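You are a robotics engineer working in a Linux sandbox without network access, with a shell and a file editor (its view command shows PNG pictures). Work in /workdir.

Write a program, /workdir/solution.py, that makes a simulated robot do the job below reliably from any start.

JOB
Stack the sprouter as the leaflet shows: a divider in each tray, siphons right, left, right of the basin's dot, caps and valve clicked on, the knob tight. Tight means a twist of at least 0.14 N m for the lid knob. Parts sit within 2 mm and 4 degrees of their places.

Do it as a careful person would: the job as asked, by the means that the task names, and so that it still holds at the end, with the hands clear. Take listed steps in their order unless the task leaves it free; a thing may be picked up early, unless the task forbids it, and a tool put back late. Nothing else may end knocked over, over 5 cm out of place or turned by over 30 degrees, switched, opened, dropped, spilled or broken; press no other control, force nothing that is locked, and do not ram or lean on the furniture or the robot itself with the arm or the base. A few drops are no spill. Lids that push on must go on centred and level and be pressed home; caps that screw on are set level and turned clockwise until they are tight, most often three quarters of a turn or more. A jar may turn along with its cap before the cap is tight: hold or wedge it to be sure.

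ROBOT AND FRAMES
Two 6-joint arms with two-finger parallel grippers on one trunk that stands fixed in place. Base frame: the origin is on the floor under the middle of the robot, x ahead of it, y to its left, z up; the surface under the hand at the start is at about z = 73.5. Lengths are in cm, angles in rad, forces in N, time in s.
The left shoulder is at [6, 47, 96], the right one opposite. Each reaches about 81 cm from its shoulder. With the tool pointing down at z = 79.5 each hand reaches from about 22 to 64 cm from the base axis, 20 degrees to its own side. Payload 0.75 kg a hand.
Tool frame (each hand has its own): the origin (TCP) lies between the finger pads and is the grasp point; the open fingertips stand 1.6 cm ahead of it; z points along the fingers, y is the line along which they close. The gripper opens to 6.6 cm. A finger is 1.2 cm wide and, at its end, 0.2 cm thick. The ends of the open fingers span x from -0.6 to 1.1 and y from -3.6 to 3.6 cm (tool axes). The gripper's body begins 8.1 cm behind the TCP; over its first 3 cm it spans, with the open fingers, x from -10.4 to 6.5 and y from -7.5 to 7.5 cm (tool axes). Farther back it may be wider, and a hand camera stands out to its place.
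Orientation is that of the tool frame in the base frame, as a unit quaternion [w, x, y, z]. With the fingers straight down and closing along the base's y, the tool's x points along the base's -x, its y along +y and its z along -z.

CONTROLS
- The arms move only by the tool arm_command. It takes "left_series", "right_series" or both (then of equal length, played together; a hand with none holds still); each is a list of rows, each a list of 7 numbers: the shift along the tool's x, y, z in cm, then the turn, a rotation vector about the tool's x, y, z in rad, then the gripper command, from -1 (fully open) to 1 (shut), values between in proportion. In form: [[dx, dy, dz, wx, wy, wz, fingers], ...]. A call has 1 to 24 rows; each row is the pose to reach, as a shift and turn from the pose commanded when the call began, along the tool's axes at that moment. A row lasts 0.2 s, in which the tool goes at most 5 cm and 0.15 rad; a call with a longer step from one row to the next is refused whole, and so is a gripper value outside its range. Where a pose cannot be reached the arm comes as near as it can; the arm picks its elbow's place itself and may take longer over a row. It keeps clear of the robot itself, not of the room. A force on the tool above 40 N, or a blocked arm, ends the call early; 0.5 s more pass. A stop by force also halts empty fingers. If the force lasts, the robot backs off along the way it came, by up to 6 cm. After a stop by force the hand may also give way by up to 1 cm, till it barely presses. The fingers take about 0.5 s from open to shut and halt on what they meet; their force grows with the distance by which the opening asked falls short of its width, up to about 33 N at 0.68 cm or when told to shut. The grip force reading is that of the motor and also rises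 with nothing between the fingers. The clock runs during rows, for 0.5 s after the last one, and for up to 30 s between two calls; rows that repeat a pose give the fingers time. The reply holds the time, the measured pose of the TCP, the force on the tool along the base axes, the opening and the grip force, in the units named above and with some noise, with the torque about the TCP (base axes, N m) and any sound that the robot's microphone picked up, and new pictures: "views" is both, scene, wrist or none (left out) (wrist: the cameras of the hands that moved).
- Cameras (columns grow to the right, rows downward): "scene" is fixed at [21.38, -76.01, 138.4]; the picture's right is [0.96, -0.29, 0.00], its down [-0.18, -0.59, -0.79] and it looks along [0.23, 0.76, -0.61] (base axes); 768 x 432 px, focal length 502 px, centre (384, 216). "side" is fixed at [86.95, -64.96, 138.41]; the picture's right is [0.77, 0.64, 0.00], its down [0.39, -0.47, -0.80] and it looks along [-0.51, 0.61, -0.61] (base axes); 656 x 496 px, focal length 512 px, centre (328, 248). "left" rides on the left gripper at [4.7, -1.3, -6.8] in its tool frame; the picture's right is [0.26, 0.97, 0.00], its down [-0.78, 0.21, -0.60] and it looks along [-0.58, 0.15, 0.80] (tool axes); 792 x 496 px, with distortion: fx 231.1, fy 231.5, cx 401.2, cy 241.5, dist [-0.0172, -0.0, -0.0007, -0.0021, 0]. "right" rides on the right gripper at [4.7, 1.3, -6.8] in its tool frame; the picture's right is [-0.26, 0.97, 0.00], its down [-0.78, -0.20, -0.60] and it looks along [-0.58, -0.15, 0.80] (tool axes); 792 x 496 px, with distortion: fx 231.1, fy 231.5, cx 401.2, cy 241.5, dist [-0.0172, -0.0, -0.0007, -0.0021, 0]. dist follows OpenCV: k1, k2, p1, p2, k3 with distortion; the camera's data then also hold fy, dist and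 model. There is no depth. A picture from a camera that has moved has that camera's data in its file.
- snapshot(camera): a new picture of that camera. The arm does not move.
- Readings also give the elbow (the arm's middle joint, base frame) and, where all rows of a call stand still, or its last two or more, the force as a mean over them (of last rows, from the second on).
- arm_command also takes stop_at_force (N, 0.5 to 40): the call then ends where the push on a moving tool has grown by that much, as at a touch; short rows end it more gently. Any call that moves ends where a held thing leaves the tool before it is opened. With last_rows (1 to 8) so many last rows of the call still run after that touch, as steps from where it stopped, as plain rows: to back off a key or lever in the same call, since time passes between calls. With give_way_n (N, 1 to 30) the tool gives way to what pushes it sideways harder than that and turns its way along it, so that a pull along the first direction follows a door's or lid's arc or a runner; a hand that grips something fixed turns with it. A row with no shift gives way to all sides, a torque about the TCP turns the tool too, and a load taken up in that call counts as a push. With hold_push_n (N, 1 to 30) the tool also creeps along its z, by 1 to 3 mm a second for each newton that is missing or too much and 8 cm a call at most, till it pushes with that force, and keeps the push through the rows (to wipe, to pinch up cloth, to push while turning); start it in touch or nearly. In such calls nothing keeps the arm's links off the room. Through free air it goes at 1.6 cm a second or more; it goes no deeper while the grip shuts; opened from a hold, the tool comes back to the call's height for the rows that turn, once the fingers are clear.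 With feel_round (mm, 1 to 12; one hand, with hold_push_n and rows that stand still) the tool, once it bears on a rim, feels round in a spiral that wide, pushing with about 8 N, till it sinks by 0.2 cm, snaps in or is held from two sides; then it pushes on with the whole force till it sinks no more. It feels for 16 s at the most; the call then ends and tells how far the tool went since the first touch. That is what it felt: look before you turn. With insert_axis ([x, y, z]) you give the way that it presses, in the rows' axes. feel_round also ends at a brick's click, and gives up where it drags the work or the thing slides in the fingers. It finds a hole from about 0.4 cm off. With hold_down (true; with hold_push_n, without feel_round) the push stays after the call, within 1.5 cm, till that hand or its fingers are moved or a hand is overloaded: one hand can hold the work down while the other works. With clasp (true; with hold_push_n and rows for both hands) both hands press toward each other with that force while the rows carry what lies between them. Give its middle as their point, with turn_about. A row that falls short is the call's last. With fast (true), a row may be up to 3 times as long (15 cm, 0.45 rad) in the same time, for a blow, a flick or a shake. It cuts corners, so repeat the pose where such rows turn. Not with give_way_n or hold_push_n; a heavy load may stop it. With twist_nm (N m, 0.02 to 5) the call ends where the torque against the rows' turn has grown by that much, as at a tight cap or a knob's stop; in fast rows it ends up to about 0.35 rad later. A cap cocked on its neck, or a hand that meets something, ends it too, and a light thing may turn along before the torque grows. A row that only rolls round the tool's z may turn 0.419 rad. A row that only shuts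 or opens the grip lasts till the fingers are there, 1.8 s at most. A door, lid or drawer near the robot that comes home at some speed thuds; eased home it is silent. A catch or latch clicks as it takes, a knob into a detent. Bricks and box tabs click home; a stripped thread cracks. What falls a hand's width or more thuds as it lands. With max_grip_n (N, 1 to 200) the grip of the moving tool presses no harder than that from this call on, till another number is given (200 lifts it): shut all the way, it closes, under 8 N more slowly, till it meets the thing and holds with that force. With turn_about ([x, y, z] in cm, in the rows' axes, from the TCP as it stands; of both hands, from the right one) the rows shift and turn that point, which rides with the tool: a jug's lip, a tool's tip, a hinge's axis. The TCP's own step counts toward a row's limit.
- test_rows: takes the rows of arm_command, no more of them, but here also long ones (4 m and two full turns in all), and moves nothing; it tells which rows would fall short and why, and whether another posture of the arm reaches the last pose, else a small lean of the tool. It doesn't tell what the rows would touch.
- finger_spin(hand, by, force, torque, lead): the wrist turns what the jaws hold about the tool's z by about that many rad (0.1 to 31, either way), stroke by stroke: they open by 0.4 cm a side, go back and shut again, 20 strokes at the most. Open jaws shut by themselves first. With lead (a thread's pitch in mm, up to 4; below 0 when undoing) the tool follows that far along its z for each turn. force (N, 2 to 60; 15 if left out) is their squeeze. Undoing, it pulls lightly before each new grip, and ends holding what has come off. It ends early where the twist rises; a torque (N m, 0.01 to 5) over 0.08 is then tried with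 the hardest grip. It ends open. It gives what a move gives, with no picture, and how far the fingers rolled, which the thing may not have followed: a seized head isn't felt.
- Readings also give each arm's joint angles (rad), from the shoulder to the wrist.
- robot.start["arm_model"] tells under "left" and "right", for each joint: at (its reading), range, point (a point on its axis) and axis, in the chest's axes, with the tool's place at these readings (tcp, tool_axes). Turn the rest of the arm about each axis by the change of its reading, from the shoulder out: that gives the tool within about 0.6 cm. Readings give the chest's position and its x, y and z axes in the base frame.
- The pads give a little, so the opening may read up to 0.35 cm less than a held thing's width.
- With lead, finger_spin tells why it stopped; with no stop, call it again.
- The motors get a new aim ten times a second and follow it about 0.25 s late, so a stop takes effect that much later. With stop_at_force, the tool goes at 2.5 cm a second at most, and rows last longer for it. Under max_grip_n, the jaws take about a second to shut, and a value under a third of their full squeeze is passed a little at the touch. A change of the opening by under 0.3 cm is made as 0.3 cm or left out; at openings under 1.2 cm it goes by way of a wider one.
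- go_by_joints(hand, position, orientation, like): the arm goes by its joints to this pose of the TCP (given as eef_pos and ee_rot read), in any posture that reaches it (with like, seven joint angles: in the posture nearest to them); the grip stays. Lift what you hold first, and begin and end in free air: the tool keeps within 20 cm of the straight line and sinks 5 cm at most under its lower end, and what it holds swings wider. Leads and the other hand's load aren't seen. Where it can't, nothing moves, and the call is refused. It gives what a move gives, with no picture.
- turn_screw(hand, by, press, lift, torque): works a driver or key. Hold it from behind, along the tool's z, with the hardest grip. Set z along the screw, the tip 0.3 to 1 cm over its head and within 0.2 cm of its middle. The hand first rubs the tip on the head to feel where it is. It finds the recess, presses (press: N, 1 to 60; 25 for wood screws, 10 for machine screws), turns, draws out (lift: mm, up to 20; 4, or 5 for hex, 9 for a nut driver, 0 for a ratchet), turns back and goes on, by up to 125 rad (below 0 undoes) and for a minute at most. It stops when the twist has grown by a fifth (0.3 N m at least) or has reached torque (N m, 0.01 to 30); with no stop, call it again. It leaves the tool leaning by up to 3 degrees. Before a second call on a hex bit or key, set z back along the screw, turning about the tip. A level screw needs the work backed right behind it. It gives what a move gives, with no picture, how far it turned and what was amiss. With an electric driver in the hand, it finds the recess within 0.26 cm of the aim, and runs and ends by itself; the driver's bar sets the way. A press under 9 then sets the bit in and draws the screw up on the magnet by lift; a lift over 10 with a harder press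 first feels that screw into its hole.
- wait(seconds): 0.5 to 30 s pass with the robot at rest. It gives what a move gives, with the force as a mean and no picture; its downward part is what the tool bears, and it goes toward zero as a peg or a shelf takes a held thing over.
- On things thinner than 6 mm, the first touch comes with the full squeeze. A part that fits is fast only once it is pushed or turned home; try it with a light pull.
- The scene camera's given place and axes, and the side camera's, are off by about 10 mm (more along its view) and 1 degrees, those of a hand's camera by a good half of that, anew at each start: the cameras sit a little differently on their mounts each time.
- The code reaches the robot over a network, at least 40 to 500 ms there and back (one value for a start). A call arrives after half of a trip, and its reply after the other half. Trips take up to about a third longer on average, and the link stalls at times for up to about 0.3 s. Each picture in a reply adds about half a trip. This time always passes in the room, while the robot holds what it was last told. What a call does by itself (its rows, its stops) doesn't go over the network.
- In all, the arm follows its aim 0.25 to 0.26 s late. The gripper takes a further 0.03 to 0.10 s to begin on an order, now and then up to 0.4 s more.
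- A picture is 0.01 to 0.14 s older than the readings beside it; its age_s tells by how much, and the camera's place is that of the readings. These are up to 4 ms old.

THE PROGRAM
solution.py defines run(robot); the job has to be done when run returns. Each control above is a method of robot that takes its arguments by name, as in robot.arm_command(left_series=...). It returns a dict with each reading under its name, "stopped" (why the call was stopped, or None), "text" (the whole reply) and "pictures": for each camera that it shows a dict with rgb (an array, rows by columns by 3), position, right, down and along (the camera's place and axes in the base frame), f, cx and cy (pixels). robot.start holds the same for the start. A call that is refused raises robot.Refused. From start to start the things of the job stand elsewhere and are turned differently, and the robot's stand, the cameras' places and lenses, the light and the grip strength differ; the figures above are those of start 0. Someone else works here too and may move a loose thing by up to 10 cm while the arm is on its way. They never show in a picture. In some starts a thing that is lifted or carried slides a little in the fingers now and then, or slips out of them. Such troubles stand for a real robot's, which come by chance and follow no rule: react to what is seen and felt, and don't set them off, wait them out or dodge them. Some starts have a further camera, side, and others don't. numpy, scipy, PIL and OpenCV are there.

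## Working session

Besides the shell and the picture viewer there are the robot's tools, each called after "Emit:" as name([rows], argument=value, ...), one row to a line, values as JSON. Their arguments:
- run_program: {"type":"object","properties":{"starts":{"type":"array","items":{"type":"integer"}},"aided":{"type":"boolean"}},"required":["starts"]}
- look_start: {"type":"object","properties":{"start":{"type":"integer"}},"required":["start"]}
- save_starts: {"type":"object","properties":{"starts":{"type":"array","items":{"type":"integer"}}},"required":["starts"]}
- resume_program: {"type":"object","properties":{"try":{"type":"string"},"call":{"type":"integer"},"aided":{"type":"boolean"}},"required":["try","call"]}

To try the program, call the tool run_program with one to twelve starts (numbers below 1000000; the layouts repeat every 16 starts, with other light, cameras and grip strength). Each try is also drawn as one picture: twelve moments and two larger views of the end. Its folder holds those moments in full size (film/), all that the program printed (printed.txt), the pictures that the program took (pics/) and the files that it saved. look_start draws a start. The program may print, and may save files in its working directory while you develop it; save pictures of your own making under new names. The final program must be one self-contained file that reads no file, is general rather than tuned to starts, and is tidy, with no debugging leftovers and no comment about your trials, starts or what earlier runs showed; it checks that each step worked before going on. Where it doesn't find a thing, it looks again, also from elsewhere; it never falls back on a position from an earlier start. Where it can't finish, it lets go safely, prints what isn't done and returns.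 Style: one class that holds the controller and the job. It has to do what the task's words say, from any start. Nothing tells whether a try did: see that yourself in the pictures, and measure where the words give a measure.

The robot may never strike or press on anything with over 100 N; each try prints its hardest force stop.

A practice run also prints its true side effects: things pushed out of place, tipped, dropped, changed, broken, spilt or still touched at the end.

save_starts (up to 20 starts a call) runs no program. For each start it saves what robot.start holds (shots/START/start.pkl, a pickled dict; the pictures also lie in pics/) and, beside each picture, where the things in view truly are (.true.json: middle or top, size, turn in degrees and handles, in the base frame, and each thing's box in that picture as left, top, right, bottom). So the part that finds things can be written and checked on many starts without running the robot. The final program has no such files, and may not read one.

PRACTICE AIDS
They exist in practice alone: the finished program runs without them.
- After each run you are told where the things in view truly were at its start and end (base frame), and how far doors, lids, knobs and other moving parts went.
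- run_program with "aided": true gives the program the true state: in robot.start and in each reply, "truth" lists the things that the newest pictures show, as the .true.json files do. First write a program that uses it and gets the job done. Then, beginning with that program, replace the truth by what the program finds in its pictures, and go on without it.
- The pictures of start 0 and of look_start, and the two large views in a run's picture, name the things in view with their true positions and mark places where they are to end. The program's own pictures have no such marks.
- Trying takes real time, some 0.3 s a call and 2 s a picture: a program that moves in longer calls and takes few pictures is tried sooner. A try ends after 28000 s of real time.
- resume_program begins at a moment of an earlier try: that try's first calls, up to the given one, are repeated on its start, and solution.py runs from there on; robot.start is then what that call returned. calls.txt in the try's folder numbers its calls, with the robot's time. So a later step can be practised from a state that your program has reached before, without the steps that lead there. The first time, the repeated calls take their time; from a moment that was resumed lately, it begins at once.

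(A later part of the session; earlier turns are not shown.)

```bash
cd /workdir && cat runs/015_start9/dbg.txt | cut -c1-260
```

```text
40 table 73.58896841215312 14 lost []
43   fit basin/2 0.43 seen 1.8: 0.6 0.2 -0.1 0 0 0
43 GRAB basin left [48.2  4.6 75.6] lean 0 to [32.8 -0.4 75.6]
45   fit basin/1 0.50 seen 0.8: -0.2 -0.1 -0.6 0 0 0
46   miss 0.4 -0.1 1.9 -0.1 -0.1 -0.1
54   fit basin/2 0.49 seen 1.8: 0.5 0.1 -0.1 0 0 0.6
58   fit cap/2 0.54 seen 1.5: -0.9 1 -1 2.6
58   orient cap True [0.15 0.83] turned 180
60   fit cap/2 0.49 seen 1.8: -0.3 -1.6 0 0.2
60 GRAB cap right [ 36.9 -20.9  75.3] lean 45 to [ 37.6 -26.   75.6]
62   fit cap/1 0.62 seen 1.0: -0.1 0.2 -0.1 0
67   miss 1 0.4 2.9 0.6 -0.1 0
69   hold w 1.47 0.63 seen 1.0: -1.6 0 -2.1 0 0.4 0
71   hold w 1.47 0.75 seen 0.9: 0.1 0 0 0 0.4 0
79   fit cap/2 0.38 seen 1.5: 0.4 -1.7 -0.7 4.1
79 MISHAP Mishap('the cap is not where it was')
83   fit cap/3 0.50 seen 5.0: 1.2 -1 -0.4 1.3
83   orient cap False [0.25 0.25] turned 0
83 SEARCH cap True [ 40.2 -32.6  75.4] [0.34 0.94 0.01] [([38.2, -25.6, 75.5], 0), ([34.2, -23.5, 75.3], 90), ([40.9, -32.2, 75.3], 90)]
85   fit cap/2 0.49 seen 1.5: -0.1 -0.2 -1.1 0.8
85   orient cap True [0.72 0.18] turned 0
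88   fit cap/2 0.53 seen 2.0: 0.1 0.1 -0.4 0
88 GRAB cap right [ 40.2 -32.6  75.2] lean 45 to [ 38.4 -36.4  75.6]
90   fit cap/1 0.58 seen 1.0: 0 -0.3 -0.2 0.1
95   miss -0.6 -0.9 -0.8 0.3 0 0.3
97   hold w 1.47 0.57 seen 1.0: 0.5 0 -0.9 0 0.7 0
99   hold w 1.47 0.77 seen 0.9: 0.2 0 -0.1 0 0.5 0
107   fit cap/2 0.57 seen 1.5: 4.2 -0.1 -1.2 1.2
107   orient cap True [0.58 0.14] turned 0
110   fit cap/2 0.52 seen 2.0: 0.3 0 0 0.2
110 GRAB cap right [ 33.5 -23.9  75.3] lean 45 to [ 36.8 -30.8  75.6]
112   fit cap/1 0.57 seen 1.0: 0 -0.4 0 0.2
113   miss -0.1 -0.7 0.4 -0.2 0.2 -0.2
115   hold w 1.47 0.55 seen 1.0: 0.4 0 -0.5 0 0.8 0
117   hold w 1.47 0.80 seen 0.9: 0.1 0 0 0 0.3 0
124   fit valve/2 0.43 seen 1.5: -0.3 -0.8 -0.5 1.2
124   orient valve True [1.34 0.2 ] turned 0
126   fit valve/2 0.52 seen 1.5: 0.2 -0.5 0 1.6
126 GRAB valve right [ 25.8 -21.7  74.5] lean 0 to [ 43.2 -32.4  75.6]
128   fit valve/1 0.47 seen 1.0: -0.2 0.1 0.5 0.2
132   miss -0.3 0.1 1.4 -0.4 0.2 -0.2
134   hold w 1.86 0.40 seen 0.9: 1 0 -1.4 0 2.2 0
135   hold w 1.86 0.46 seen 0.9: -0.1 0 0.1 0 -0.1 0
142   fit valve/2 0.68 seen 1.5: -0.5 0.7 -1.3 0.5
142   orient valve True [1.38 0.21] turned 0
144   fit valve/2 0.58 seen 3.0: 0.1 -0.3 0.7 0.1
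144 GRAB valve right [ 43.3 -32.4  75.5] lean 0 to [ 43.2 -36.4  75.6]
146   fit valve/1 0.46 seen 1.0: 0 0 0 0.4
151   miss 0.4 0 0.4 0.1 -0.1 0.1
153   hold w 1.86 0.47 seen 0.9: 0.4 0 0 0 2 0
154   hold w 1.86 0.45 seen 0.9: 0 0 0 0 0.4 0
161   fit valve/2 0.68 seen 1.5: -0.4 0.7 -1.2 0.1
161   orient valve True [1.33 0.16] turned 0
163   fit valve/2 0.60 seen 1.5: 0.1 0.4 0.1 0.2
163 GRAB valve right [ 43.4 -36.2  75.5] lean 41 to [ 43.2 -32.4  76. ]
165   fit valve/1 0.52 seen 1.0: -0.3 0.2 -0.7 0
167   miss 0.2 0 -0.1 0 -0.3 0.2
169   hold w 1.86 0.40 seen 1.0: 0.8 0 -0.8 0 -1.8 0
171   hold w 1.86 0.44 seen 0.9: -0.2 0 0.3 0 -1.4 0
181   fit tray/2 0.59 seen 1.8: 0.1 -0.3 0.3 0 -0.1 0
181   orient tray True [ 0.62 -0.05  0.02  0.01] turned 0
181 GRAB tray left [36.1 25.4 76.6] lean 0 to [33.6  0.  78.9]
183   fit tray/1 0.79 seen 0.8: -0.1 0 -0.2 0 0 -0.1
188   miss 1.1 -0.1 0.6 0.1 -0.4 0
190   hold w 0.21 0.77 seen 0.5: 0 0 0.2 0.1 0 0
192   fit basin/2 0.63 seen 1.7: 0.1 -0.3 0.2 0 0 0
192   hold w 0.21 0.79 seen 0.5: 0 0 0.3 0.1 0 0.1
194   hold w 0.21 0.78 seen 0.5: 0 0 0 0.1 0 0
194   est-true [-1.2 -0.7  1.1] base [34.1, 0.4, 75.5] -87.0 0
194   hover 1.8 -4.7 20.1 -1.5 -1 -0.2
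199   in True -0.2 -0.2 1 0.2 0.1 -0.2 F [-3.2, 6.0, 13.3]
204   fit tray/2 0.77 seen 1.8: -0.3 0.3 1.6 0 0 0
204   SEAT tray [0.3 0.3] 1.7 [0.  0.1 3.3] 0.0 0
209   fit cap/2 0.76 seen 2.0: 0.6 -0.2 -1 0
209   orient cap True [ 0.25 -0.25] turned 0
209 GRAB cap right [ 37.5 -26.   75.5] lean 0 to [33.8 -2.8 78.9]
211   fit cap/1 0.74 seen 1.0: 0.1 -0.3 0.9 0
215   miss 0.5 0.4 1.2 -0.1 0.2 0.2
217   hold w 1.53 0.36 seen 0.8: 0.2 0 -0.6 0 0.4 0
219   fit tray/2 0.62 seen 1.6: -0.7 0.7 1.9 0 0 0
219   hold w 1.53 0.35 seen 0.9: 0 0 0.2 0 -0.2 0
221   hold w 1.53 0.40 seen 0.8: 0.1 0.1 -0.2 0 -0.4 0
221   fit tray/2 0.68 seen 1.1: -0.1 -0.2 -0.8 0 0 0.1
221   est-true [-0.1  0.2 -2. ] base [34.1, 0.5, 78.8] -87.0 0
221   hover 2.6 2.2 23.5 1.6 -0.7 0
226   in True -1.5 -1.9 -1.4 -0.1 0.8 0.3 F [1.3, 1.5, 3.2]
227   push 10 -0.1 0.2 -2.1 0 0 0 F [1.9, 1.7, 5.5]
228   push 16 0.1 0.1 -0.5 0 0 0 F [0.9, 2.0, 11.7]
229   > heard: snap
229   push 22 0.5 -0.1 -1.1 0 0 0 F [2.4, 3.4, 17.8]
235   fit divider/2 0.62 seen 2.0: -0.1 0.2 -0.9 0.6 0.2 0.1
235 GRAB divider right [ 52.7 -31.8  75.6] lean 12 to [33.6  0.1 78.9]
237   fit divider/1 0.71 seen 0.6: -0.1 -0.4 -3.1 0 0 -0.1
241   miss -0.3 -0.8 -0.7 0.2 0 -0.2
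243   hold w 0.18 0.86 seen 0.4: 0.1 0 0.8 0 0.2 0
246   fit tray/2 0.61 seen 1.7: -0.5 -0.6 0.5 0 0 -0.2
246   hold w 0.18 0.85 seen 0.4: 0 0 0 0 -0.6 0
248   hold w 0.18 0.86 seen 0.4: 0 0 -0.1 0 -0.1 0
248   fit tray/2 0.60 seen 1.3: 0 -0.4 -0.5 0 0 -0.1
248   est-true [ 1.  -0.3 -2.6] base [34.1, 0.3, 78.8] -87.0 0
248   hover 2 4.7 41.4 1.7 -0.5 0
251   in True 1.4 1.1 -2.5 -0.4 0.5 0.2 F [-2.6, -1.5, 7.5]
256   fit divider/2 0.62 seen 2.0: -3 0.7 -1 0.1 0 0.1
256   fit tray/2 0.75 seen 1.5: 0.7 0.8 0.1 0 0 0.1
256   SEAT divider [0.1 3.6] -1.1 [ 0.1  0.1 -0.1] 180.0 0
256 MISHAP Mishap('the divider does not sit in its place')
260   fit divider/2 0.69 seen 2.0: 3.5 0.5 -0.6 0 0 0
260 GRAB divider left [33.6  0.1 78.8] lean 12 to [33.6  0.1 78.9]
263   fit divider/1 0.71 seen 0.6: -4.1 -0.7 -0.2 0 0 0
264   miss -0.2 0 -0.1 0 -0.3 0.1
266   hold w 0.18 0.78 seen 0.4: 0.7 0 -0.2 -0.1 -0.5 0
268   fit tray/2 0.71 seen 1.9: 0.3 -1.3 1 -0.1 0 0
268   hold w 0.18 0.82 seen 0.4: 0.1 0 0.5 0 0.2 0
270   hold w 0.18 0.82 seen 0.4: 0.1 0 0 0 -0.1 0
270   fit tray/2 0.74 seen 1.5: 0.1 0 -0.5 0.1 0 0
270   est-true [ 0.8  0.3 -1.7] base [34.1, 0.4, 78.8] -87.0 0
270   hover 1.8 -4.7 42.3 -1.8 -0.6 -0.2
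276   in True 0.6 0.2 -2.2 0.8 0.4 0.1 F [-3.9, 7.2, 9.0]
281   fit divider/2 0.55 seen 2.0: -0.9 -0.1 -3.3 0 0 0.1
281   fit tray/2 0.79 seen 1.6: -0.3 0.2 -0.4 0 0 0.1
281   SEAT divider [0.3 0.6] -2.9 [ 0.   0.  -0.1] 180.0 0
284   fit tray/2 0.79 seen 1.8: -0.1 0.5 -0.4 0 0.1 0
284   orient tray True [ 1.41 -0.07  0.16 -0.08] turned 0
284 GRAB tray left [51.  24.1 76.5] lean 0 to [33.6 -0.1 82.1]
286   fit tray/1 0.78 seen 0.8: -0.1 -0.1 0 0 0 0
291   miss 0.3 -1.1 0.9 -0.4 0.3 0.3
293   hold w 0.21 0.80 seen 0.5: 0.7 0 0 0.1 0.2 0
296   fit tray/2 0.73 seen 1.7: 0.1 0 0.3 0 0 -0.1
296   hold w 0.21 0.69 seen 0.5: 0 0 0.3 0.1 0 0
298   hold w 0.21 0.78 seen 0.5: 0 0 0 0 0 0
298   est-true [-0.6  0.2 -0.2] base [34.1, 0.4, 78.8] -87.0 0
298   hover 3.3 -3.8 21.8 -1.6 -0.9 0.2
301   in True -1.2 1.4 -1.1 0.5 0.5 0.1 F [-3.2, 4.5, 10.7]
306   fit tray/2 0.73 seen 1.8: -1.2 1.5 -0.2 0 0 0
306   SEAT tray [1.6 1.1] -0.2 [-0.1  0.   3.1] 180.0 0
311   fit cap/2 0.63 seen 2.0: 0.3 0.2 -1.8 0
311   orient cap True [ 0.25 -0.05] turned 0
311 GRAB cap right [ 36.8 -30.7  75.4] lean 0 to [33.5  2.7 82.2]
313   fit cap/1 0.77 seen 1.0: 0.2 -0.5 1.4 0
314   miss 0 0.2 0.1 0 -0.1 0.1
316   hold w 1.44 0.45 seen 0.8: 0.3 0 -1.5 0 -1.2 0
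320   fit tray/2 0.54 seen 1.6: -1.4 2.3 -0.8 0 0 0.1
320   hold w 1.44 0.29 seen 0.8: -0.1 0 0.1 0 0.3 0
322   hold w 1.44 0.48 seen 0.8: 0 0 0.2 0 0.2 0
322   fit tray/2 0.57 seen 1.3: 0 -0.1 0.2 0 0 -0.1
322   est-true [ 0.5 -0.1 -2.5] base [34.0, 0.5, 81.9] 93.0 0
322   hover 0.8 4.9 25.1 2 -0.9 0
325   in True -0.3 -2 -3.3 -0.2 -0.1 0 F [-0.8, -2.2, 3.0]
326   push 10 0.1 0.1 -0.3 0 0 0 F [4.3, 6.3, 9.6]
327   push 16 0 0.1 -0.1 0 -0.2 0 F [3.0, 6.0, 13.9]
328   > heard: snap
328   push 22 0.2 0 -1.2 0.1 -0.1 0 F [-0.6, 0.0, 16.4]
333   fit divider/2 0.70 seen 2.0: 0.3 0.6 -1.4 2.3 0.6 0.1
333 GRAB divider right [ 53.6 -35.2  75.6] lean 0 to [33.5  0.2 82. ]
335   fit divider/1 0.72 seen 0.6: -0.7 0 -0.8 0 0 0.1
338   miss -0.5 -0.1 0.2 0.2 0 -0.2
340   hold w 0.18 0.81 seen 0.4: 0.7 0 0.1 0 -0.2 0
343   fit tray/2 0.58 seen 1.6: -0.2 -2.4 0.9 0 0 0
343   hold w 0.18 0.82 seen 0.4: 0 0 0.1 0 -0.1 0
345   hold w 0.18 0.81 seen 0.4: 0 0 -0.2 0 -0.3 0
345   fit tray/2 0.65 seen 1.0: 0 -0.2 -0.8 0 0 0.1
345   est-true [ 0.2  0.1 -2.2] base [34.0, 0.3, 81.9] 93.0 0
345   hover -0.8 3.1 39.8 1.4 -0.4 0.2
350   in False 0.4 -2.8 20.4 -0.5 0.1 0.1 F [-0.7, -2.3, 7.7]
353   fit tray/2 0.63 seen 1.7: 0.2 0.5 0.7 0 0 -0.1
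353   hold w 0.18 0.83 seen 0.4: 0 0 0.4 0 0.1 0
355   hold w 0.18 0.83 seen 0.4: 0.1 0 -0.1 0 -0.2 0
355   fit tray/2 0.54 seen 1.2: -0.1 -0.3 -0.9 -0.1 0 0.1
355   est-true [ 0.9  0.4 -1.9] base [34.0, 0.3, 81.9] 93.0 0
355   hover 0.9 1.4 40.1 1.1 -0.6 -0.1
358   in True 1.2 1.6 -2.4 -0.3 0.7 -0.2 F [-1.3, -1.2, 6.8]
363   fit divider/2 0.67 seen 2.0: -2.7 1.6 0 0.1 0 -0.5
363   fit tray/2 0.50 seen 1.5: 0.7 1.7 0.4 0 0 -0.2
363   SEAT divider [0.4 3.5] -0.4 [ 0.   0.  -0.1] 0.0 0
367   fit tray/2 0.75 seen 1.8: -0.8 -0.4 -0.1 0 -0.2 -0.1
367   orient tray True [ 1.1  -0.02 -0.02 -0.  ] turned 0
367 GRAB tray left [34.3 43.2 76.5] lean 0 to [33.5  0.1 85.2]
369   fit tray/1 0.84 seen 0.8: -0.2 0.1 0.3 0 0 0
374   miss 0.8 -1 -0.3 -0.3 0.3 -0.2
376   hold w 0.21 0.80 seen 0.5: -0.3 0 0.1 0.1 0.1 0
380   fit tray/2 0.72 seen 1.7: 0.1 -0.5 0 0 0 -0.2
380   hold w 0.21 0.68 seen 0.5: -0.1 0 0.2 0.1 0 0.1
382   hold w 0.21 0.76 seen 0.5: 0 0 0 0 0 0
382   est-true [ 0.6  0.6 -0. ] base [34.1, 0.5, 81.9] 93.0 0
382   hover 1.6 0.6 18 -1.1 -0.7 0.4
384   in True -0.4 0.8 -0.4 0.1 0.4 0 F [-4.6, 7.2, 10.7]
389   fit tray/2 0.73 seen 1.8: -0.2 0.8 0.1 0 0 0.1
389   SEAT tray [0.9 0.3] 0.1 [-0.1  0.   3.1] -180.0 0
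394   fit cap/2 0.80 seen 2.0: 0.3 -0.9 -0.8 0
394   orient cap True [ 0.25 -0.15] turned 0
394 GRAB cap right [ 38.5 -36.5  75.5] lean 0 to [33.6 -2.8 85.3]
396   fit cap/1 0.77 seen 1.0: 0.5 -0.4 0.3 0
400   miss 0.8 0.3 0.8 -0.2 0 0
402   hold w 1.5 0.47 seen 0.8: -0.7 0 -2.1 0 -1.9 0
404   fit tray/2 0.55 seen 1.6: -0.4 1.2 0.1 0 0 0.2
404   hold w 1.5 0.44 seen 0.8: 0 0 0.3 0 -1.1 0
406   hold w 1.5 0.53 seen 0.8: 0.1 0 -0.3 0 1.3 0
406   fit tray/2 0.54 seen 1.1: 0 -0.3 -0.8 0 0 0
406   est-true [-0.8 -0.9 -1.3] base [34.0, 0.5, 85.0] -87.0 0
406   hover 1 2.1 22.2 0.3 -1.5 0.1
407   in True -1.4 -1.4 -2.4 -1.9 -0.2 0.1 F [-0.1, -2.0, 3.7]
408   push 10 0.1 0.1 -0.3 0.2 0.1 0 F [-3.0, -3.0, 6.5]
409   push 16 -0.2 -0.2 -0.8 0 0 0 F [1.9, 2.0, 12.2]
410   > heard: snap
410   push 22 0.3 0.4 -0.9 0.1 -0.1 0 F [-0.9, -0.5, 18.5]
416   fit divider/2 0.65 seen 2.0: -0.4 0.8 -0.9 -1 0.3 -0.1
416 GRAB divider right [ 54.3 -38.6  75.6] lean 12 to [33.5  0.1 85.1]
418   fit divider/1 0.79 seen 0.6: -0.5 -0.1 -0.7 0 0 0.1
420   miss -0.1 -0.3 -1.6 0 0.1 0
422   hold w 0.18 0.86 seen 0.4: -0.1 0 -0.2 0 -0.3 0
425   fit tray/2 0.70 seen 1.7: -0.6 -0.5 1.2 0 0 -0.2
425   hold w 0.18 0.85 seen 0.4: 0 0 -0.4 0 -0.7 0
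427   hold w 0.18 0.85 seen 0.4: 0 0.1 -0.2 0 0.2 0
427   fit tray/2 0.69 seen 1.2: -0.2 -0.2 -0.4 0 0 -0.2
427   est-true [ 1.2 -0.2 -2.2] base [34.0, 0.4, 85.0] -87.0 0
427   hover -0.8 0.8 38.8 1.1 -0.5 0.1
432   in True 1 1.1 -2 -1.3 1.1 0 F [-1.9, -6.0, 6.9]
437   fit divider/2 0.53 seen 2.0: -3.2 0.9 -0.9 0.1 0 0.2
437   fit tray/2 0.59 seen 1.5: 0.7 1.1 -0.3 0 0 0.1
437   SEAT divider [0.2 3.9] -0.6 [ 0.1  0.  -0.1] 180.0 0
437 MISHAP Mishap('the divider does not sit in its place')
439   fit divider/2 0.63 seen 2.0: -0.8 -0.4 0.6 0 0 0
439 GRAB divider right [33.   0.1 85.1] lean 12 to [33.5  0.2 85.1]
441   fit divider/1 0.72 seen 0.6: -0.7 0.3 -2.2 0 0 0
442   miss 0.6 0.3 0.2 0 0.2 0.2
444   hold w 0.18 0.78 seen 0.4: 4.5 0 3.3 0 -0.3 0
446   fit tray/2 0.60 seen 1.7: 0.1 -0.2 1.1 0 0 0.1
446   hold w 0.18 0.87 seen 0.4: 0.2 0 0.2 0 0 0
448   hold w 0.18 0.84 seen 0.4: 0.1 0 0 0 -0.2 0
448   fit tray/2 0.58 seen 1.2: -0.1 -0.5 -1.1 0 0 -0.3
448   est-true [ 0.3 -0.4 -2.5] base [34.0, 0.5, 85.0] -87.0 0
448   hover 0.3 1.6 41.5 1.1 -0.3 0.4
451   in True 1.2 0.9 -2.3 -1.3 0.8 0.1 F [-3.3, -7.9, 6.1]
456   fit divider/2 0.51 seen 2.0: -3.1 0.4 -0.3 0.1 0 0.4
456   fit tray/2 0.60 seen 1.5: 0.7 0.5 0.3 0 0 0.4
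456   SEAT divider [0.1 3.8] -0.5 [ 0.1  0.  -0.1] 180.0 0
456 MISHAP Mishap('the divider does not sit in its place')
458   fit divider/2 0.60 seen 2.0: -0.9 -0.1 0.8 0 0 0.1
458 GRAB divider right [33.1  0.1 85.2] lean 12 to [33.6  0.2 85.1]
460   fit divider/1 0.69 seen 0.6: -3.1 0.2 -2.5 0 0 -0.2
461   miss -0.2 -0.2 0 -0.1 0 -0.1
463   hold w 0.18 0.82 seen 0.4: 4.5 0 3.7 0.1 -0.2 0
465   fit tray/2 0.58 seen 1.7: -0.1 0.5 0.7 0 0 -0.1
465   hold w 0.18 0.90 seen 0.4: 0.2 0 0.3 0 -0.1 0
467   hold w 0.18 0.87 seen 0.4: 0.2 0 0 0 -0.4 0
467   fit tray/2 0.66 seen 1.2: 0.2 -0.3 -0.6 0 0 -0.1
467   est-true [ 0.8 -0.2 -2.3] base [34.1, 0.5, 85.0] -87.0 0
467   hover 0.8 4.8 45.7 2.1 -0.6 0.3
472   in True 0.8 0.1 -3 -1.8 0.8 0.3 F [-3.0, -6.9, 5.9]
477   fit divider/2 0.36 seen 2.0: 1.1 0.3 -2.5 0.1 0 0.2
477 MISHAP Mishap('the divider is not where it was')
483   fit divider/3 0.56 seen 2.5: 3.4 0.2 -2 0 0 0.1
483 SEARCH divider True [33.9  0.2 84.9] [-0. -0.  1.] [([34.1, 0.5, 78.7], 0), ([34.1, 0.5, 81.8], 0), ([34.1, 0.5, 84.9], 0)]
485   fit divider/2 0.66 seen 2.0: -2.5 0 0.1 0 0 0.1
485 GRAB divider left [33.7  0.2 85. ] lean 12 to [33.6  0.2 85.1]
487   fit divider/1 0.70 seen 0.7: 2.8 0.2 -1.8 0 0 0
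491   miss 1 -0.7 6.4 -0.1 0 0
493   hold w 0.18 0.84 seen 0.5: 1.6 0.1 0.9 0 0.8 0
496   fit tray/2 0.75 seen 1.9: 1.3 -2.1 0.7 0 0 0.2
496   hold w 0.18 0.78 seen 0.5: -0.5 0 0.1 0 -0.1 0
498   hold w 0.18 0.79 seen 0.5: 0.3 0 -0.2 0 -0.7 0
498   fit tray/2 0.76 seen 1.4: -0.3 0 -0.8 0 0 0
498   est-true [ 0.3 -0.  -1.7] base [34.2, 0.4, 85.0] -87.0 0
498   hover 2.3 0 41.3 -1.2 0 0
501   in True 0.9 -1 -2.6 1 1.6 0.2 F [-5.8, 11.6, 8.5]
506   fit divider/2 0.57 seen 2.0: -0.2 -1.1 -2.1 0 0 0.3
506   fit tray/2 0.73 seen 1.6: 0 -1.1 0.1 0 0 0.3
506   SEAT divider [0.1 0.1] -2.2 [ 0.   0.  -0.1] 0.0 0
509   fit tank/2 0.65 seen 1.8: -1.3 -0.4 -0.1 -0.1 0.3 -0.1
509 GRAB tank left [55.9 46.7 76.8] lean 7 to [33.7 -0.1 88.8]
511   fit tank/1 0.76 seen 0.8: 0.3 0.3 -0.2 0.1 -0.1 0
514   miss -0.4 -0.2 -0.6 0.1 -0.2 -0.1
516   hold w 0.21 0.74 seen 0.5: -0.1 0 0.5 0.1 -0.3 0
519   fit tray/2 0.71 seen 2.0: 0.2 0.8 -0.2 0 0 -0.2
519   hold w 0.21 0.72 seen 0.5: 0 0 0.2 0.1 0 0
521   hold w 0.21 0.60 seen 0.5: 0 0 -0.2 0.1 0 0
521   est-true [-0.3 -0.2  0.4] base [34.2, 0.3, 85.0] -87.0 0
521   hover 0.7 0.8 18.4 -1.1 -0.4 0.2
524   in True -0.4 0.3 -1.1 0.1 0.6 0.2 F [-4.0, 9.4, 6.1]
529   fit tank/2 0.71 seen 1.7: -0.5 -0.4 -0.4 0 0 0.1
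529   SEAT tank [0.5 0.6] -0.3 [0.  0.  3.6] 0.0 0
534   fit valve/2 0.68 seen 2.0: -0.5 0.4 -2 0
534   orient valve True [ 0.25 -0.06] turned 0
534 GRAB valve right [ 43.1 -32.3  75.8] lean 0 to [33.7 -0.1 88.8]
536   fit valve/1 0.69 seen 1.0: 0.2 0 -0.1 0
539   miss -0.4 0 0.6 -0.1 0.3 0.1
541   hold w 1.86 0.50 seen 0.8: -0.2 0 -0.8 0 -1.5 0
545   fit tank/2 0.63 seen 1.3: -0.6 -0.2 0 0 0 0.3
545   hold w 1.86 0.45 seen 0.8: -0.2 0 0.3 0 0.2 0
547   hold w 1.86 0.46 seen 0.8: -0.2 -0.1 0.4 0 0.9 0
547   fit tank/2 0.72 seen 0.9: -0.2 0 -0.3 0 0 -0.1
547   est-true [ 0.8  0.8 -2.9] base [34.2, 0.3, 88.6] -87.0 0
547   hover 1.8 -0.2 19.1 2.2 -0.8 0
550   in True 0 -0.4 -0.2 0.9 0.6 0 F [-0.9, -1.8, 7.0]
551   push 10 0.1 0.1 -0.5 0 0 0 F [1.7, 3.0, 9.4]
552   push 16 -0.2 0.3 -1 0 0 0 F [1.2, 2.1, 12.7]
553   > heard: snap
553   push 22 -0.2 -0.1 -5.2 -0.2 0.1 0.1 F [0.2, 1.9, 13.8]
558   fit lid/2 0.66 seen 1.8: 0.6 -0.3 -1.8 0.2 -0.2 0.2
558 GRAB lid right [ 48.2 -13.4  75.8] lean 7 to [33.6 -0.1 92.2]
560   fit lid/1 0.88 seen 0.6: -0.2 0.6 1 0.3 0.4 -0.1
563   miss 0.4 0.1 1.7 -0.1 0.2 0
565   hold w 2.07 0.86 seen 0.4: 0.7 0 -1.2 0 0.4 0
567   fit tank/2 0.75 seen 0.8: 0.2 -0.4 0.4 0 0 -0.2
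567   hold w 2.07 0.86 seen 0.4: 0 0 0 0.1 0 0
569   hold w 2.07 0.92 seen 0.4: -0.1 -0.1 0 0 0 0.1
569   est-true [-0.5 -0.  -2.7] base [34.1, 0.2, 88.6] -87.0 0
569   hover 0.5 0 21.8 1.6 -0.9 -0.1
570   in True -0.9 -0.5 -2.5 -0.5 0.4 0 F [-3.0, -3.5, 6.3]
575   fit lid/2 0.68 seen 1.4: -1 0.1 -1.9 0 0 0
575   SEAT lid [1.  0.1] -1.9 [0.  0.  3.4] 90.0 0
577   fit knob/2 0.42 seen 2.0: 0.4 0.1 -0.9 0.9
577   orient knob True [0.25 0.02] turned 1
577 GRAB knob right [ 31.7 -30.5  75.9] lean 12 to [33.6 -0.1 94.8]
579   fit knob/1 0.44 seen 1.0: -0.2 0.4 0.3 0
584   miss -0.7 0.2 -0.2 0.2 0.2 0
586   hold w 3.03 0.28 seen 0.7: 0.1 0 0.4 0 -0.5 0
589   fit lid/2 0.87 seen 1.8: -0.4 -0.2 -2.1 0 0 -0.1
589   hold w 3.03 0.17 seen 0.8: 0.6 0 -2.3 0 -1.9 0
591   hold w 3.03 0.16 seen 0.9: 0.8 0 -0.7 0 0.7 0
591   fit lid/2 0.60 seen 1.4: -0.9 0 0.4 0 0 0
591   est-true [ 0.5  1.3 -2.2] base [34.1, 0.2, 92.0] 3.0 0
591   hover 1.5 0.3 21.8 1.6 -1 -0.3
596   in False 1.6 3.1 2.9 0.7 -0.1 -0.2 F [-5.6, -9.0, 8.9]
599   fit lid/2 0.89 seen 1.7: 1.3 1 -0.5 0 0 0
599   hold w 3.03 0.18 seen 0.9: 0.7 0 -2.1 0 -1 0
601   hold w 3.03 0.16 seen 0.9: 1.4 0 7.5 0 -5.5 0
601   fit lid/2 0.69 seen 1.4: -0.7 0.1 0.4 0 0 0
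601   est-true [-0.5  0.6 -1.9] base [34.1, 0.3, 92.0] 3.0 0
601   hover -0.5 0.6 19.1 1.2 -0.5 0
602   in True 0.1 1.3 -1.6 -0.5 0.4 0 F [-3.0, -5.9, 2.4]
607   fit knob/2 0.43 seen 2.0: 0.4 0.6 -1.6 0
607   fit lid/2 0.67 seen 1.4: 0.3 0.2 -0.3 0 0 0.2
607   SEAT knob [0.1 0.4] -1.2 [0.  0.  2.5] -133.0 0
610   fit knob/2 0.40 seen 2.0: 0.4 0.5 -1 0
610 GRAB knob right [33.6  0.  94.5] lean 0 to [33.6  0.  94.5]
612   fit knob/1 0.49 seen 1.0: 0.6 0.3 0.5 0
615   miss 0.2 -0.4 2.4 -0.1 -0.3 0.1
615 OPT {'lead': 1}
616   > fingers rolled: 1.431 | strokes: 4 | stopped: the arm has no room for the strokes
616   spin 1614.1 1.2 -0.9 6.6 0.3 -0.5 -25.9 [1.04 0.73 0.75 0.02 1.61 3.06] [5.7, 10.3, 7.8] [-0.32, 0.04, 0.03] 3.09
617 Traceback (most recent call last):
  File "solution.py", line 1626, in run
    try: job(S)
         ~~~^^^
  File "solution.py", line 1643, in job
    S.note(S.robot.snapshot(camera=h)); S.view(h); S.p('  truth',[(t['name'][-5:],t['centre'],t['yaw'],t['tilt']) for t in S.views[-1].truth or [] if t['name'] in('lid knob','sprouter lid')])
    ~~~~~~^^^^^^^^^^^^^^^^^^^^^^^^^^^^
  File "solution.py", line 1580, in note
    super().note(r)
    ~~~~~~~~~~~~^^^
  File "solution.py", line 738, in note
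    w, x, y, z = reply[hand + '_ee_rot']
                 ~~~~~^^^^^^^^^^^^^^^^^^
KeyError: 'left_ee_rot'
```

```bash
cd /workdir && dmesg 2>/dev/null | grep -i -E "oom|killed" | tail; for s in 0 2 5 13 15; do echo "== $s"; tail -2 runs/015_start$s/dbg.txt | cut -c1-200; ls -l --time-style=full-iso runs/015_start$s/dbg.txt; cat runs/015_start$s/printed.txt | tail -3; done; ls -l --time-style=full-iso runs/015_start9/dbg.txt runs/015_start9/ck_stock*; ps aux | head -20
```

```text
== 0
582 MISHAP Mishap('the knob is not where it was')
583   fit knob/1 0.20 seen 1.0: -3.2 -3.1 3.9 7.1
-rw-r--r-- 1 agent agent 16341 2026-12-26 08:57:22.331034345 +0000 runs/015_start0/dbg.txt
Mishap: no way to take the knob
Mishap: the knob is not where it was
Mishap: the knob is not where it was
== 2
219   > heard: snap
219   push 22 0.5 0.1 -1 0.1 -0.1 -0.2 F [3.1, 5.2, 18.7]
-rw-r--r-- 1 agent agent 5879 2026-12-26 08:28:45.330971590 +0000 runs/015_start2/dbg.txt
Mishap: the tray does not sit in its place
== 5
220   fit tray/2 0.73 seen 1.6: 0.6 1.1 -0.2 0 0 0.2
220   hold w 1.5 0.32 seen 0.8: -0.1 0 0.4 0 -0.6 0
-rw-r--r-- 1 agent agent 5002 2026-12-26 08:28:50.662971785 +0000 runs/015_start5/dbg.txt
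== 13
80   fit cap/1 0.49 seen 1.0: 0.1 0.2 -2 1
82 MISHAP Mishap('the cap is not where it was')
-rw-r--r-- 1 agent agent 1127 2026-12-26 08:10:16.419617029 +0000 runs/015_start13/dbg.txt
Mishap: the cap is not where it was
== 15
90   hold w 1.45 0.55 seen 0.9: 0.1 0 -0.6 0 2.9 0
92   hold w 1.45 0.75 seen 0.9: 0.3 0 -0.4 0 0.6 0
-rw-r--r-- 1 agent agent 1075 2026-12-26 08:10:20.986931227 +0000 runs/015_start15/dbg.txt
-rw-r--r-- 1 agent agent 1712341 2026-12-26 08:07:35.650925184 +0000 runs/015_start9/ck_stock_40_109.9_27.85_-45.01.pkl
-rw-r--r-- 1 agent agent   18419 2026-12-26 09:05:38.511052480 +0000 runs/015_start9/dbg.txt
USER       PID %CPU %MEM    VSZ   RSS TTY      STAT START   TIME COMMAND
root         1  0.3  0.3  65528 13644 ?        S<Ll 05:17   0:52 /process_api --firecracker-init --addr 0.0.0.0:2024 --max-ws-buffer-size 32768 --block-local-connections --log-vsock-port 5002 --control-vsock-port 5001 --listen-vsock-port 2024 --tcp-readiness-only --auth-required
root         2  0.0  0.0      0     0 ?        S    05:17   0:00 [kthreadd]
root         3  0.0  0.0      0     0 ?        S    05:17   0:00 [pool_workqueue_release]
root         4  0.0  0.0      0     0 ?        I<   05:17   0:00 [kworker/R-rcu_gp]
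root         5  0.0  0.0      0     0 ?        I<   05:17   0:00 [kworker/R-sync_wq]
root         6  0.0  0.0      0     0 ?        I<   05:17   0:00 [kworker/R-kvfree_rcu_reclaim]
root         7  0.0  0.0      0     0 ?        I<   05:17   0:00 [kworker/R-slub_flushwq]
root         8  0.0  0.0      0     0 ?        I<   05:17   0:00 [kworker/R-netns]
root        10  0.0  0.0      0     0 ?        I<   05:17   0:00 [kworker/0:0H-kblockd]
root        13  0.0  0.0      0     0 ?        I<   05:17   0:00 [kworker/R-mm_percpu_wq]
root        14  0.0  0.0      0     0 ?        S    05:17   0:00 [ksoftirqd/0]
root        15  0.0  0.0      0     0 ?        I    05:17   0:02 [rcu_preempt]
root        16  0.0  0.0      0     0 ?        S    05:17   0:00 [rcu_exp_par_gp_kthread_worker/0]
root        17  0.0  0.0      0     0 ?        S    05:17   0:00 [rcu_exp_gp_kthread_worker]
root        18  0.0  0.0      0     0 ?        S    05:17   0:00 [migration/0]
root        19  0.0  0.0      0     0 ?        I<   05:17   0:00 [kworker/R-vmap_drain]
root        20  0.0  0.0      0     0 ?        I<   05:17   0:00 [kworker/R-vmap_drain_helpers]
root        21  0.0  0.0      0     0 ?        S    05:17   0:00 [cpuhp/0]
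root        22  0.0  0.0      0     0 ?        S    05:17   0:00 [cpuhp/1]
```

```bash
cd /workdir && for s in 0 2 5 13 15; do echo "== $s"; grep -E "MISHAP|SEAT|SEARCH| in |snap|GRAB|est-true|>" runs/015_start$s/dbg.txt | cut -c1-170; done | head -230
```

```text
== 0
43 GRAB lid left [34.9  0.5 75. ] lean 0 to [32.8 17.2 75.2]
60 GRAB basin left [49.9  4.  75.5] lean 0 to [33.6 -0.4 75.5]
71 MISHAP Mishap('the basin is not where it was')
74 SEARCH basin True [42.7  3.2 75.5] [ 0. -0.  1.] [([42.6, 2.6, 75.5], 0)]
77 GRAB basin left [42.8  3.2 75.5] lean 0 to [33.6 -0.4 75.5]
97 GRAB cap right [ 39.9 -20.7  75.2] lean 0 to [ 46.4 -22.   75.3]
116 GRAB cap right [ 46.3 -22.   75.2] lean 0 to [ 48.8 -29.2  75.3]
132 GRAB cap right [ 49.2 -28.9  75.2] lean 45 to [ 42.4 -34.   75.5]
150 GRAB valve right [ 29.7 -20.2  74.4] lean 0 to [ 36.8 -32.4  75.5]
170 GRAB valve right [ 36.6 -32.6  75.3] lean 0 to [ 37.6 -36.4  75.5]
187 GRAB valve right [ 37.7 -36.2  75.4] lean 45 to [ 37.6 -35.6  75.9]
207 GRAB tray left [35.7 30.2 76.5] lean 0 to [34.2  0.1 78.8]
221   est-true [-1.   1.1  2.8] base [34.1, -0.4, 75.5] -88.0 0
226   in True -0.8 1.3 1.5 0.6 0.6 -0.2 F [-5.3, 7.1, 12.4]
231   SEAT tray [1.2 0.9] 2.3 [0.  0.  3.3] 0.0 0
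236 GRAB cap right [ 41.9 -24.   75.4] lean 0 to [34.4 -2.8 78.8]
249   est-true [ 0.2 -0.6 -2.9] base [34.1, -0.4, 78.8] -88.0 0
254   in True -0.7 -2.1 -1.3 -0.2 0.2 -0.4 F [-0.6, -0.7, 3.0]
257   > heard: snap
262 GRAB divider right [ 52.3 -33.2  75.5] lean 0 to [34.2  0.1 78.8]
274   est-true [ 0.6  0.  -2.4] base [34.0, -0.5, 78.8] -88.0 0
278   in True 1.2 1.1 -2.7 -0.2 0 0 F [-1.4, -2.2, 7.0]
283   SEAT divider [0.2 3.5] -1.0 [ 0.   0.  -0.1] 180.0 0
283 MISHAP Mishap('the divider does not sit in its place')
285 GRAB divider right [33.8  0.  78.7] lean 0 to [34.1  0.  78.9]
298   est-true [ 0.8 -0.3 -3. ] base [34.1, -0.5, 78.8] -88.0 0
302   in True 1.1 0.9 -2.9 -0.4 -0.4 -0.1 F [-4.2, -7.5, 8.5]
307   SEAT divider [0.2 3.7] -0.9 [ 0.1  0.  -0.1] 180.0 0
307 MISHAP Mishap('the divider does not sit in its place')
309 GRAB divider right [33.8 -0.  78.8] lean 0 to [34.1 -0.  78.8]
319   est-true [ 0.5 -0.8 -2.5] base [34.0, -0.5, 78.8] -88.0 0
322   in True 0.8 0.3 -1.8 -0.3 0.8 -0.1 F [-2.9, -5.5, 7.8]
327   SEAT divider [0.4 3.4] -2.2 [ 0.1  0.  -0.1] 180.0 0
331 GRAB tray left [50.6 29.2 76.5] lean 0 to [34.1  0.  82. ]
341   est-true [-0.3  0.7 -0.6] base [34.0, -0.4, 78.8] -88.0 0
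343   in True -0.5 0.5 -0.8 0.4 0.5 0.3 F [-1.3, 2.9, 9.2]
348   SEAT tray [0.7 0.9] -0.2 [0.  0.1 3.1] 180.0 0
352 GRAB cap right [ 41.6 -29.   75.3] lean 0 to [34.1  2.8 82.1]
365   est-true [-0.2 -0.1 -2.8] base [34.0, -0.4, 81.9] 92.0 0
367   in True -0.1 -2.2 -3.9 -1.5 0.5 -0.2 F [-4.5, -7.9, 2.0]
370   > heard: snap
375 GRAB divider right [ 52.1 -36.7  75.4] lean 0 to [34.  0. 82.]
385   est-true [ 0.3 -0.1 -2.4] base [34.0, -0.5, 81.9] 92.0 0
389   in True 0.7 0.7 -2.5 -0.7 0.6 -0.1 F [-3.8, -4.3, 6.9]
394   SEAT divider [0.1 3.2] -1.5 [ 0.1  0.  -0.1] 0.0 0
398 GRAB tray left [35.4 51.7 76.4] lean 8 to [34.1  0.  85.2]
412   est-true [-0.2  1.4 -0.8] base [34.0, -0.4, 81.9] 91.0 0
417   in True -0.8 1.3 -1.9 1 0.6 0.2 F [-3.4, 5.5, 7.5]
422   SEAT tray [0.9 0.7] -0.8 [-0.1  0.   3.1] -180.0 0
427 GRAB cap right [ 42.3 -34.   75.4] lean 0 to [34.2 -2.8 85.2]
440   est-true [-0.3  0.2 -1.2] base [33.9, -0.4, 85.0] -88.0 0
444   in True -0.2 -1.2 -2.7 -0.9 0.3 -0.1 F [0.5, -0.9, 4.2]
447   > heard: snap
452 GRAB divider right [ 51.9 -40.2  75.4] lean 0 to [34.   0.1 85. ]
464   est-true [ 0.7  0.5 -2.7] base [33.9, -0.5, 85.0] -89.0 0
467   in True 1 0.5 -2.6 -1.5 0.8 -0.2 F [-6.3, -9.0, 6.3]
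472   SEAT divider [0.4 3.2] -1.7 [ 0.  -0.1 -0.1] 180.0 0
476 GRAB tank left [51.6 43.8 76.9] lean 0 to [34.   0.  88.7]
486   est-true [ 0.   0.4 -0.5] base [34.0, -0.4, 85.0] -89.0 0
488   in True -0.1 -0.4 -1.1 0.3 0.5 0.1 F [-4.7, 9.8, 6.4]
493   SEAT tank [1.1 0.6] -0.4 [0.1 0.  3.6] -90.0 0
498 GRAB valve right [ 37.5 -35.6  75.7] lean 0 to [34.1 -0.  88.8]
511   est-true [ 0.2  0.3 -3. ] base [34.1, -0.5, 88.6] -179.0 0
512   in True -0.2 0.2 0.4 -0.2 0 0 F [-1.5, -2.5, 6.6]
516   > heard: snap
523 GRAB lid left [32.8 16.9 75.1] lean 0 to [34.1 -0.1 92.2]
534   est-true [ 0.2  0.7 -2.1] base [34.0, -0.5, 88.6] -179.0 0
539   in True -0.7 1 -1.1 1 0.6 -0.2 F [-0.6, 1.6, 4.4]
544   SEAT lid [0.4 0.7] -1.9 [0.  0.  3.4] 180.0 0
548 GRAB knob right [ 35.7 -27.1  75.8] lean 12 to [34.1 -0.1 94.7]
561   est-true [ 2.4  4.7 -4.7] base [33.9, -0.5, 92.0] 1.0 0
563   in True 0.8 0.1 0.9 -0.5 -0.1 0 F [-4.5, -8.1, 6.4]
568 MISHAP Mishap('the knob is not where it was')
573 SEARCH knob True [ 69.2 -21.3  75.7] [ 0.07 -0.04  1.  ] [([32.6, -4.2, 92.7], 180)]
576 MISHAP Mishap('the knob is not where it was')
580 SEARCH knob True [70.9 -4.4 77.5] [-0.01  1.   -0.01] [([32.6, -4.2, 92.7], 180)]
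581 MISHAP Mishap('no way to take the knob')
581 MISHAP Mishap('the knob is not where it was')
582 SEARCH knob True [70.9 -5.  78.5] [-0.2   0.98  0.08] [([32.6, -4.2, 92.7], 180)]
582 MISHAP Mishap('the knob is not where it was')
== 2
42 GRAB basin right [51.4 -0.5 75.3] lean 12 to [37.6 -0.4 75.3]
58 GRAB valve right [ 30.6 -29.5  74.3] lean 0 to [ 40.8 -41.2  75.3]
77 GRAB valve right [ 40.8 -41.   75.2] lean 45 to [ 40.8 -41.2  75.7]
93 GRAB tray left [42.2 23.1 76.4] lean 0 to [38.2 -0.9 78.6]
106   est-true [-0.3  2.   2.2] base [38.6, -0.7, 75.5] -92.0 0
107   in True -0.1 0.3 2.1 0.2 0.3 0.2 F [-6.0, 6.4, 12.1]
112   SEAT tray [3.7 0.6] 7.1 [ 0.  -0.3  3.6] 1.0 3
112 MISHAP Mishap('the tray does not sit in its place')
117 GRAB tray right [38.2 -1.2 79.1] lean 3 to [38.3 -0.8 78.6]
128   est-true [-0.7 -0.8  1.1] base [38.6, -0.7, 75.5] -93.0 0
129   in True -0.6 -0.2 0.8 0.1 0.3 -0.3 F [-0.2, -3.0, 13.7]
134   SEAT tray [0.4 0.6] 2.0 [0.  0.  3.3] 0.0 0
136 GRAB cap right [ 44.8 -23.   75.2] lean 0 to [38.1 -3.7 78.7]
146   est-true [-0.6  0.8 -1.9] base [38.6, -0.7, 78.8] -93.0 0
149   in True -1.2 -0.4 -1.9 -0.8 0.1 0.1 F [-3.4, -4.5, 5.1]
152   > heard: snap
157 GRAB divider right [ 55.6 -36.6  75.3] lean 12 to [38.2 -0.8 78.7]
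168   est-true [ 0.3 -0.8 -3.1] base [38.5, -0.8, 78.8] -93.0 0
170   in True 1.5 1.2 -2.3 0.3 -0.3 0 F [-0.6, -1.7, 7.4]
175   SEAT divider [2.  1.5] -0.6 [ 0.   0.1 -0.1] 180.0 0
179 GRAB tray left [57.2 24.  76.5] lean 12 to [38.2 -0.9 81.9]
189   est-true [-0.3  0.   0. ] base [38.6, -0.7, 78.8] -93.0 0
193   in True -1.2 1.2 0 0.1 -0.3 0.1 F [1.0, 0.5, 7.4]
198   SEAT tray [1.1 1. ] 0.2 [0.  0.  3.1] 180.0 0
202 GRAB cap right [ 44.7 -27.9  75.2] lean 12 to [38.4  2.  81.9]
214   est-true [ 0.5  0.5 -3.2] base [38.5, -0.6, 81.9] 87.0 0
216   in True -0.4 -2.4 -3 1.3 0 -0.1 F [-0.8, -1.0, 2.7]
219   > heard: snap
== 5
42 GRAB basin right [48.2 -7.5 75.6] lean 0 to [33.6 -0.4 75.6]
59 GRAB cap right [ 40.3 -30.8  75.3] lean 41 to [ 40.  -30.8  75.6]
78 GRAB cap right [ 37.6 -26.4  75.3] lean 0 to [ 41.6 -17.2  74.4]
97 GRAB cap right [ 41.9 -17.2  74.2] lean 45 to [ 44.8 -31.6  75.6]
113 GRAB tray left [37.3 20.  76.5] lean 0 to [34.2 -0.7 78.9]
125   est-true [-0.6  0.2  1.4] base [33.7, -0.7, 75.5] -92.0 0
127   in True -0.6 1 0.9 0.4 0 -0.1 F [-5.5, 6.6, 12.3]
132   SEAT tray [1.  0.9] 1.8 [0.  0.  3.3] 0.0 0
136 GRAB cap right [ 40.  -30.7  75.5] lean 0 to [34.  -3.5 78.9]
146   est-true [-0.3  0.5 -2.5] base [33.7, -0.7, 78.8] -92.0 0
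149   in True -1 -1.2 -0.9 -1.3 0.2 -0.2 F [-1.2, -1.8, 2.5]
152   > heard: snap
157 GRAB divider right [ 52.9 -39.9  75.7] lean 12 to [34.1 -0.6 79. ]
171   est-true [ 1.1 -0.5 -2.4] base [33.6, -0.9, 78.8] -92.0 0
176   in True 1.4 1.1 -2.8 -0.2 0.5 0 F [-4.0, -6.7, 6.7]
181   SEAT divider [0.7 3. ] -2.9 [ 0.1  0.  -0.1] 180.0 0
185 GRAB tray left [52.2 18.8 76.5] lean 0 to [34.1 -0.7 82.2]
195   est-true [-0.7  0.3 -1.1] base [33.6, -0.8, 78.8] -92.0 0
200   in True -0.1 1.1 -2 0.7 0 0.1 F [-4.9, 5.6, 9.2]
205   SEAT tray [1.1 0.3] -0.7 [0.  0.  3.1] 180.0 0
209 GRAB cap right [ 44.8 -31.6  75.4] lean 0 to [34.2  2.  82.2]
== 13
40 GRAB basin left [49.3 14.9 75.5] lean 0 to [33.6  5.2 75.6]
60 GRAB cap right [ 41.1 -13.8  75.3] lean 20 to [ 36.8 -19.6  75.4]
77   > right hand out of reach, approached as far as the arm can: row 13 (row 13: the arm would meet the robot's body; short by 2.8 cm and 0.0 rad)
78 GRAB cap right [ 36.8 -19.6  75.4] lean 41 to [ 36.8 -19.6  75.6]
82 MISHAP Mishap('the cap is not where it was')
== 15
43 GRAB basin left [48.5  3.2 75.6] lean 0 to [33.6  0.4 75.7]
64 GRAB cap right [ 43.9 -11.8  75.4] lean 0 to [ 41.6 -28.4  75.5]
84 GRAB cap right [ 41.8 -28.4  75.3] lean 41 to [ 41.6 -28.4  75.7]
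```

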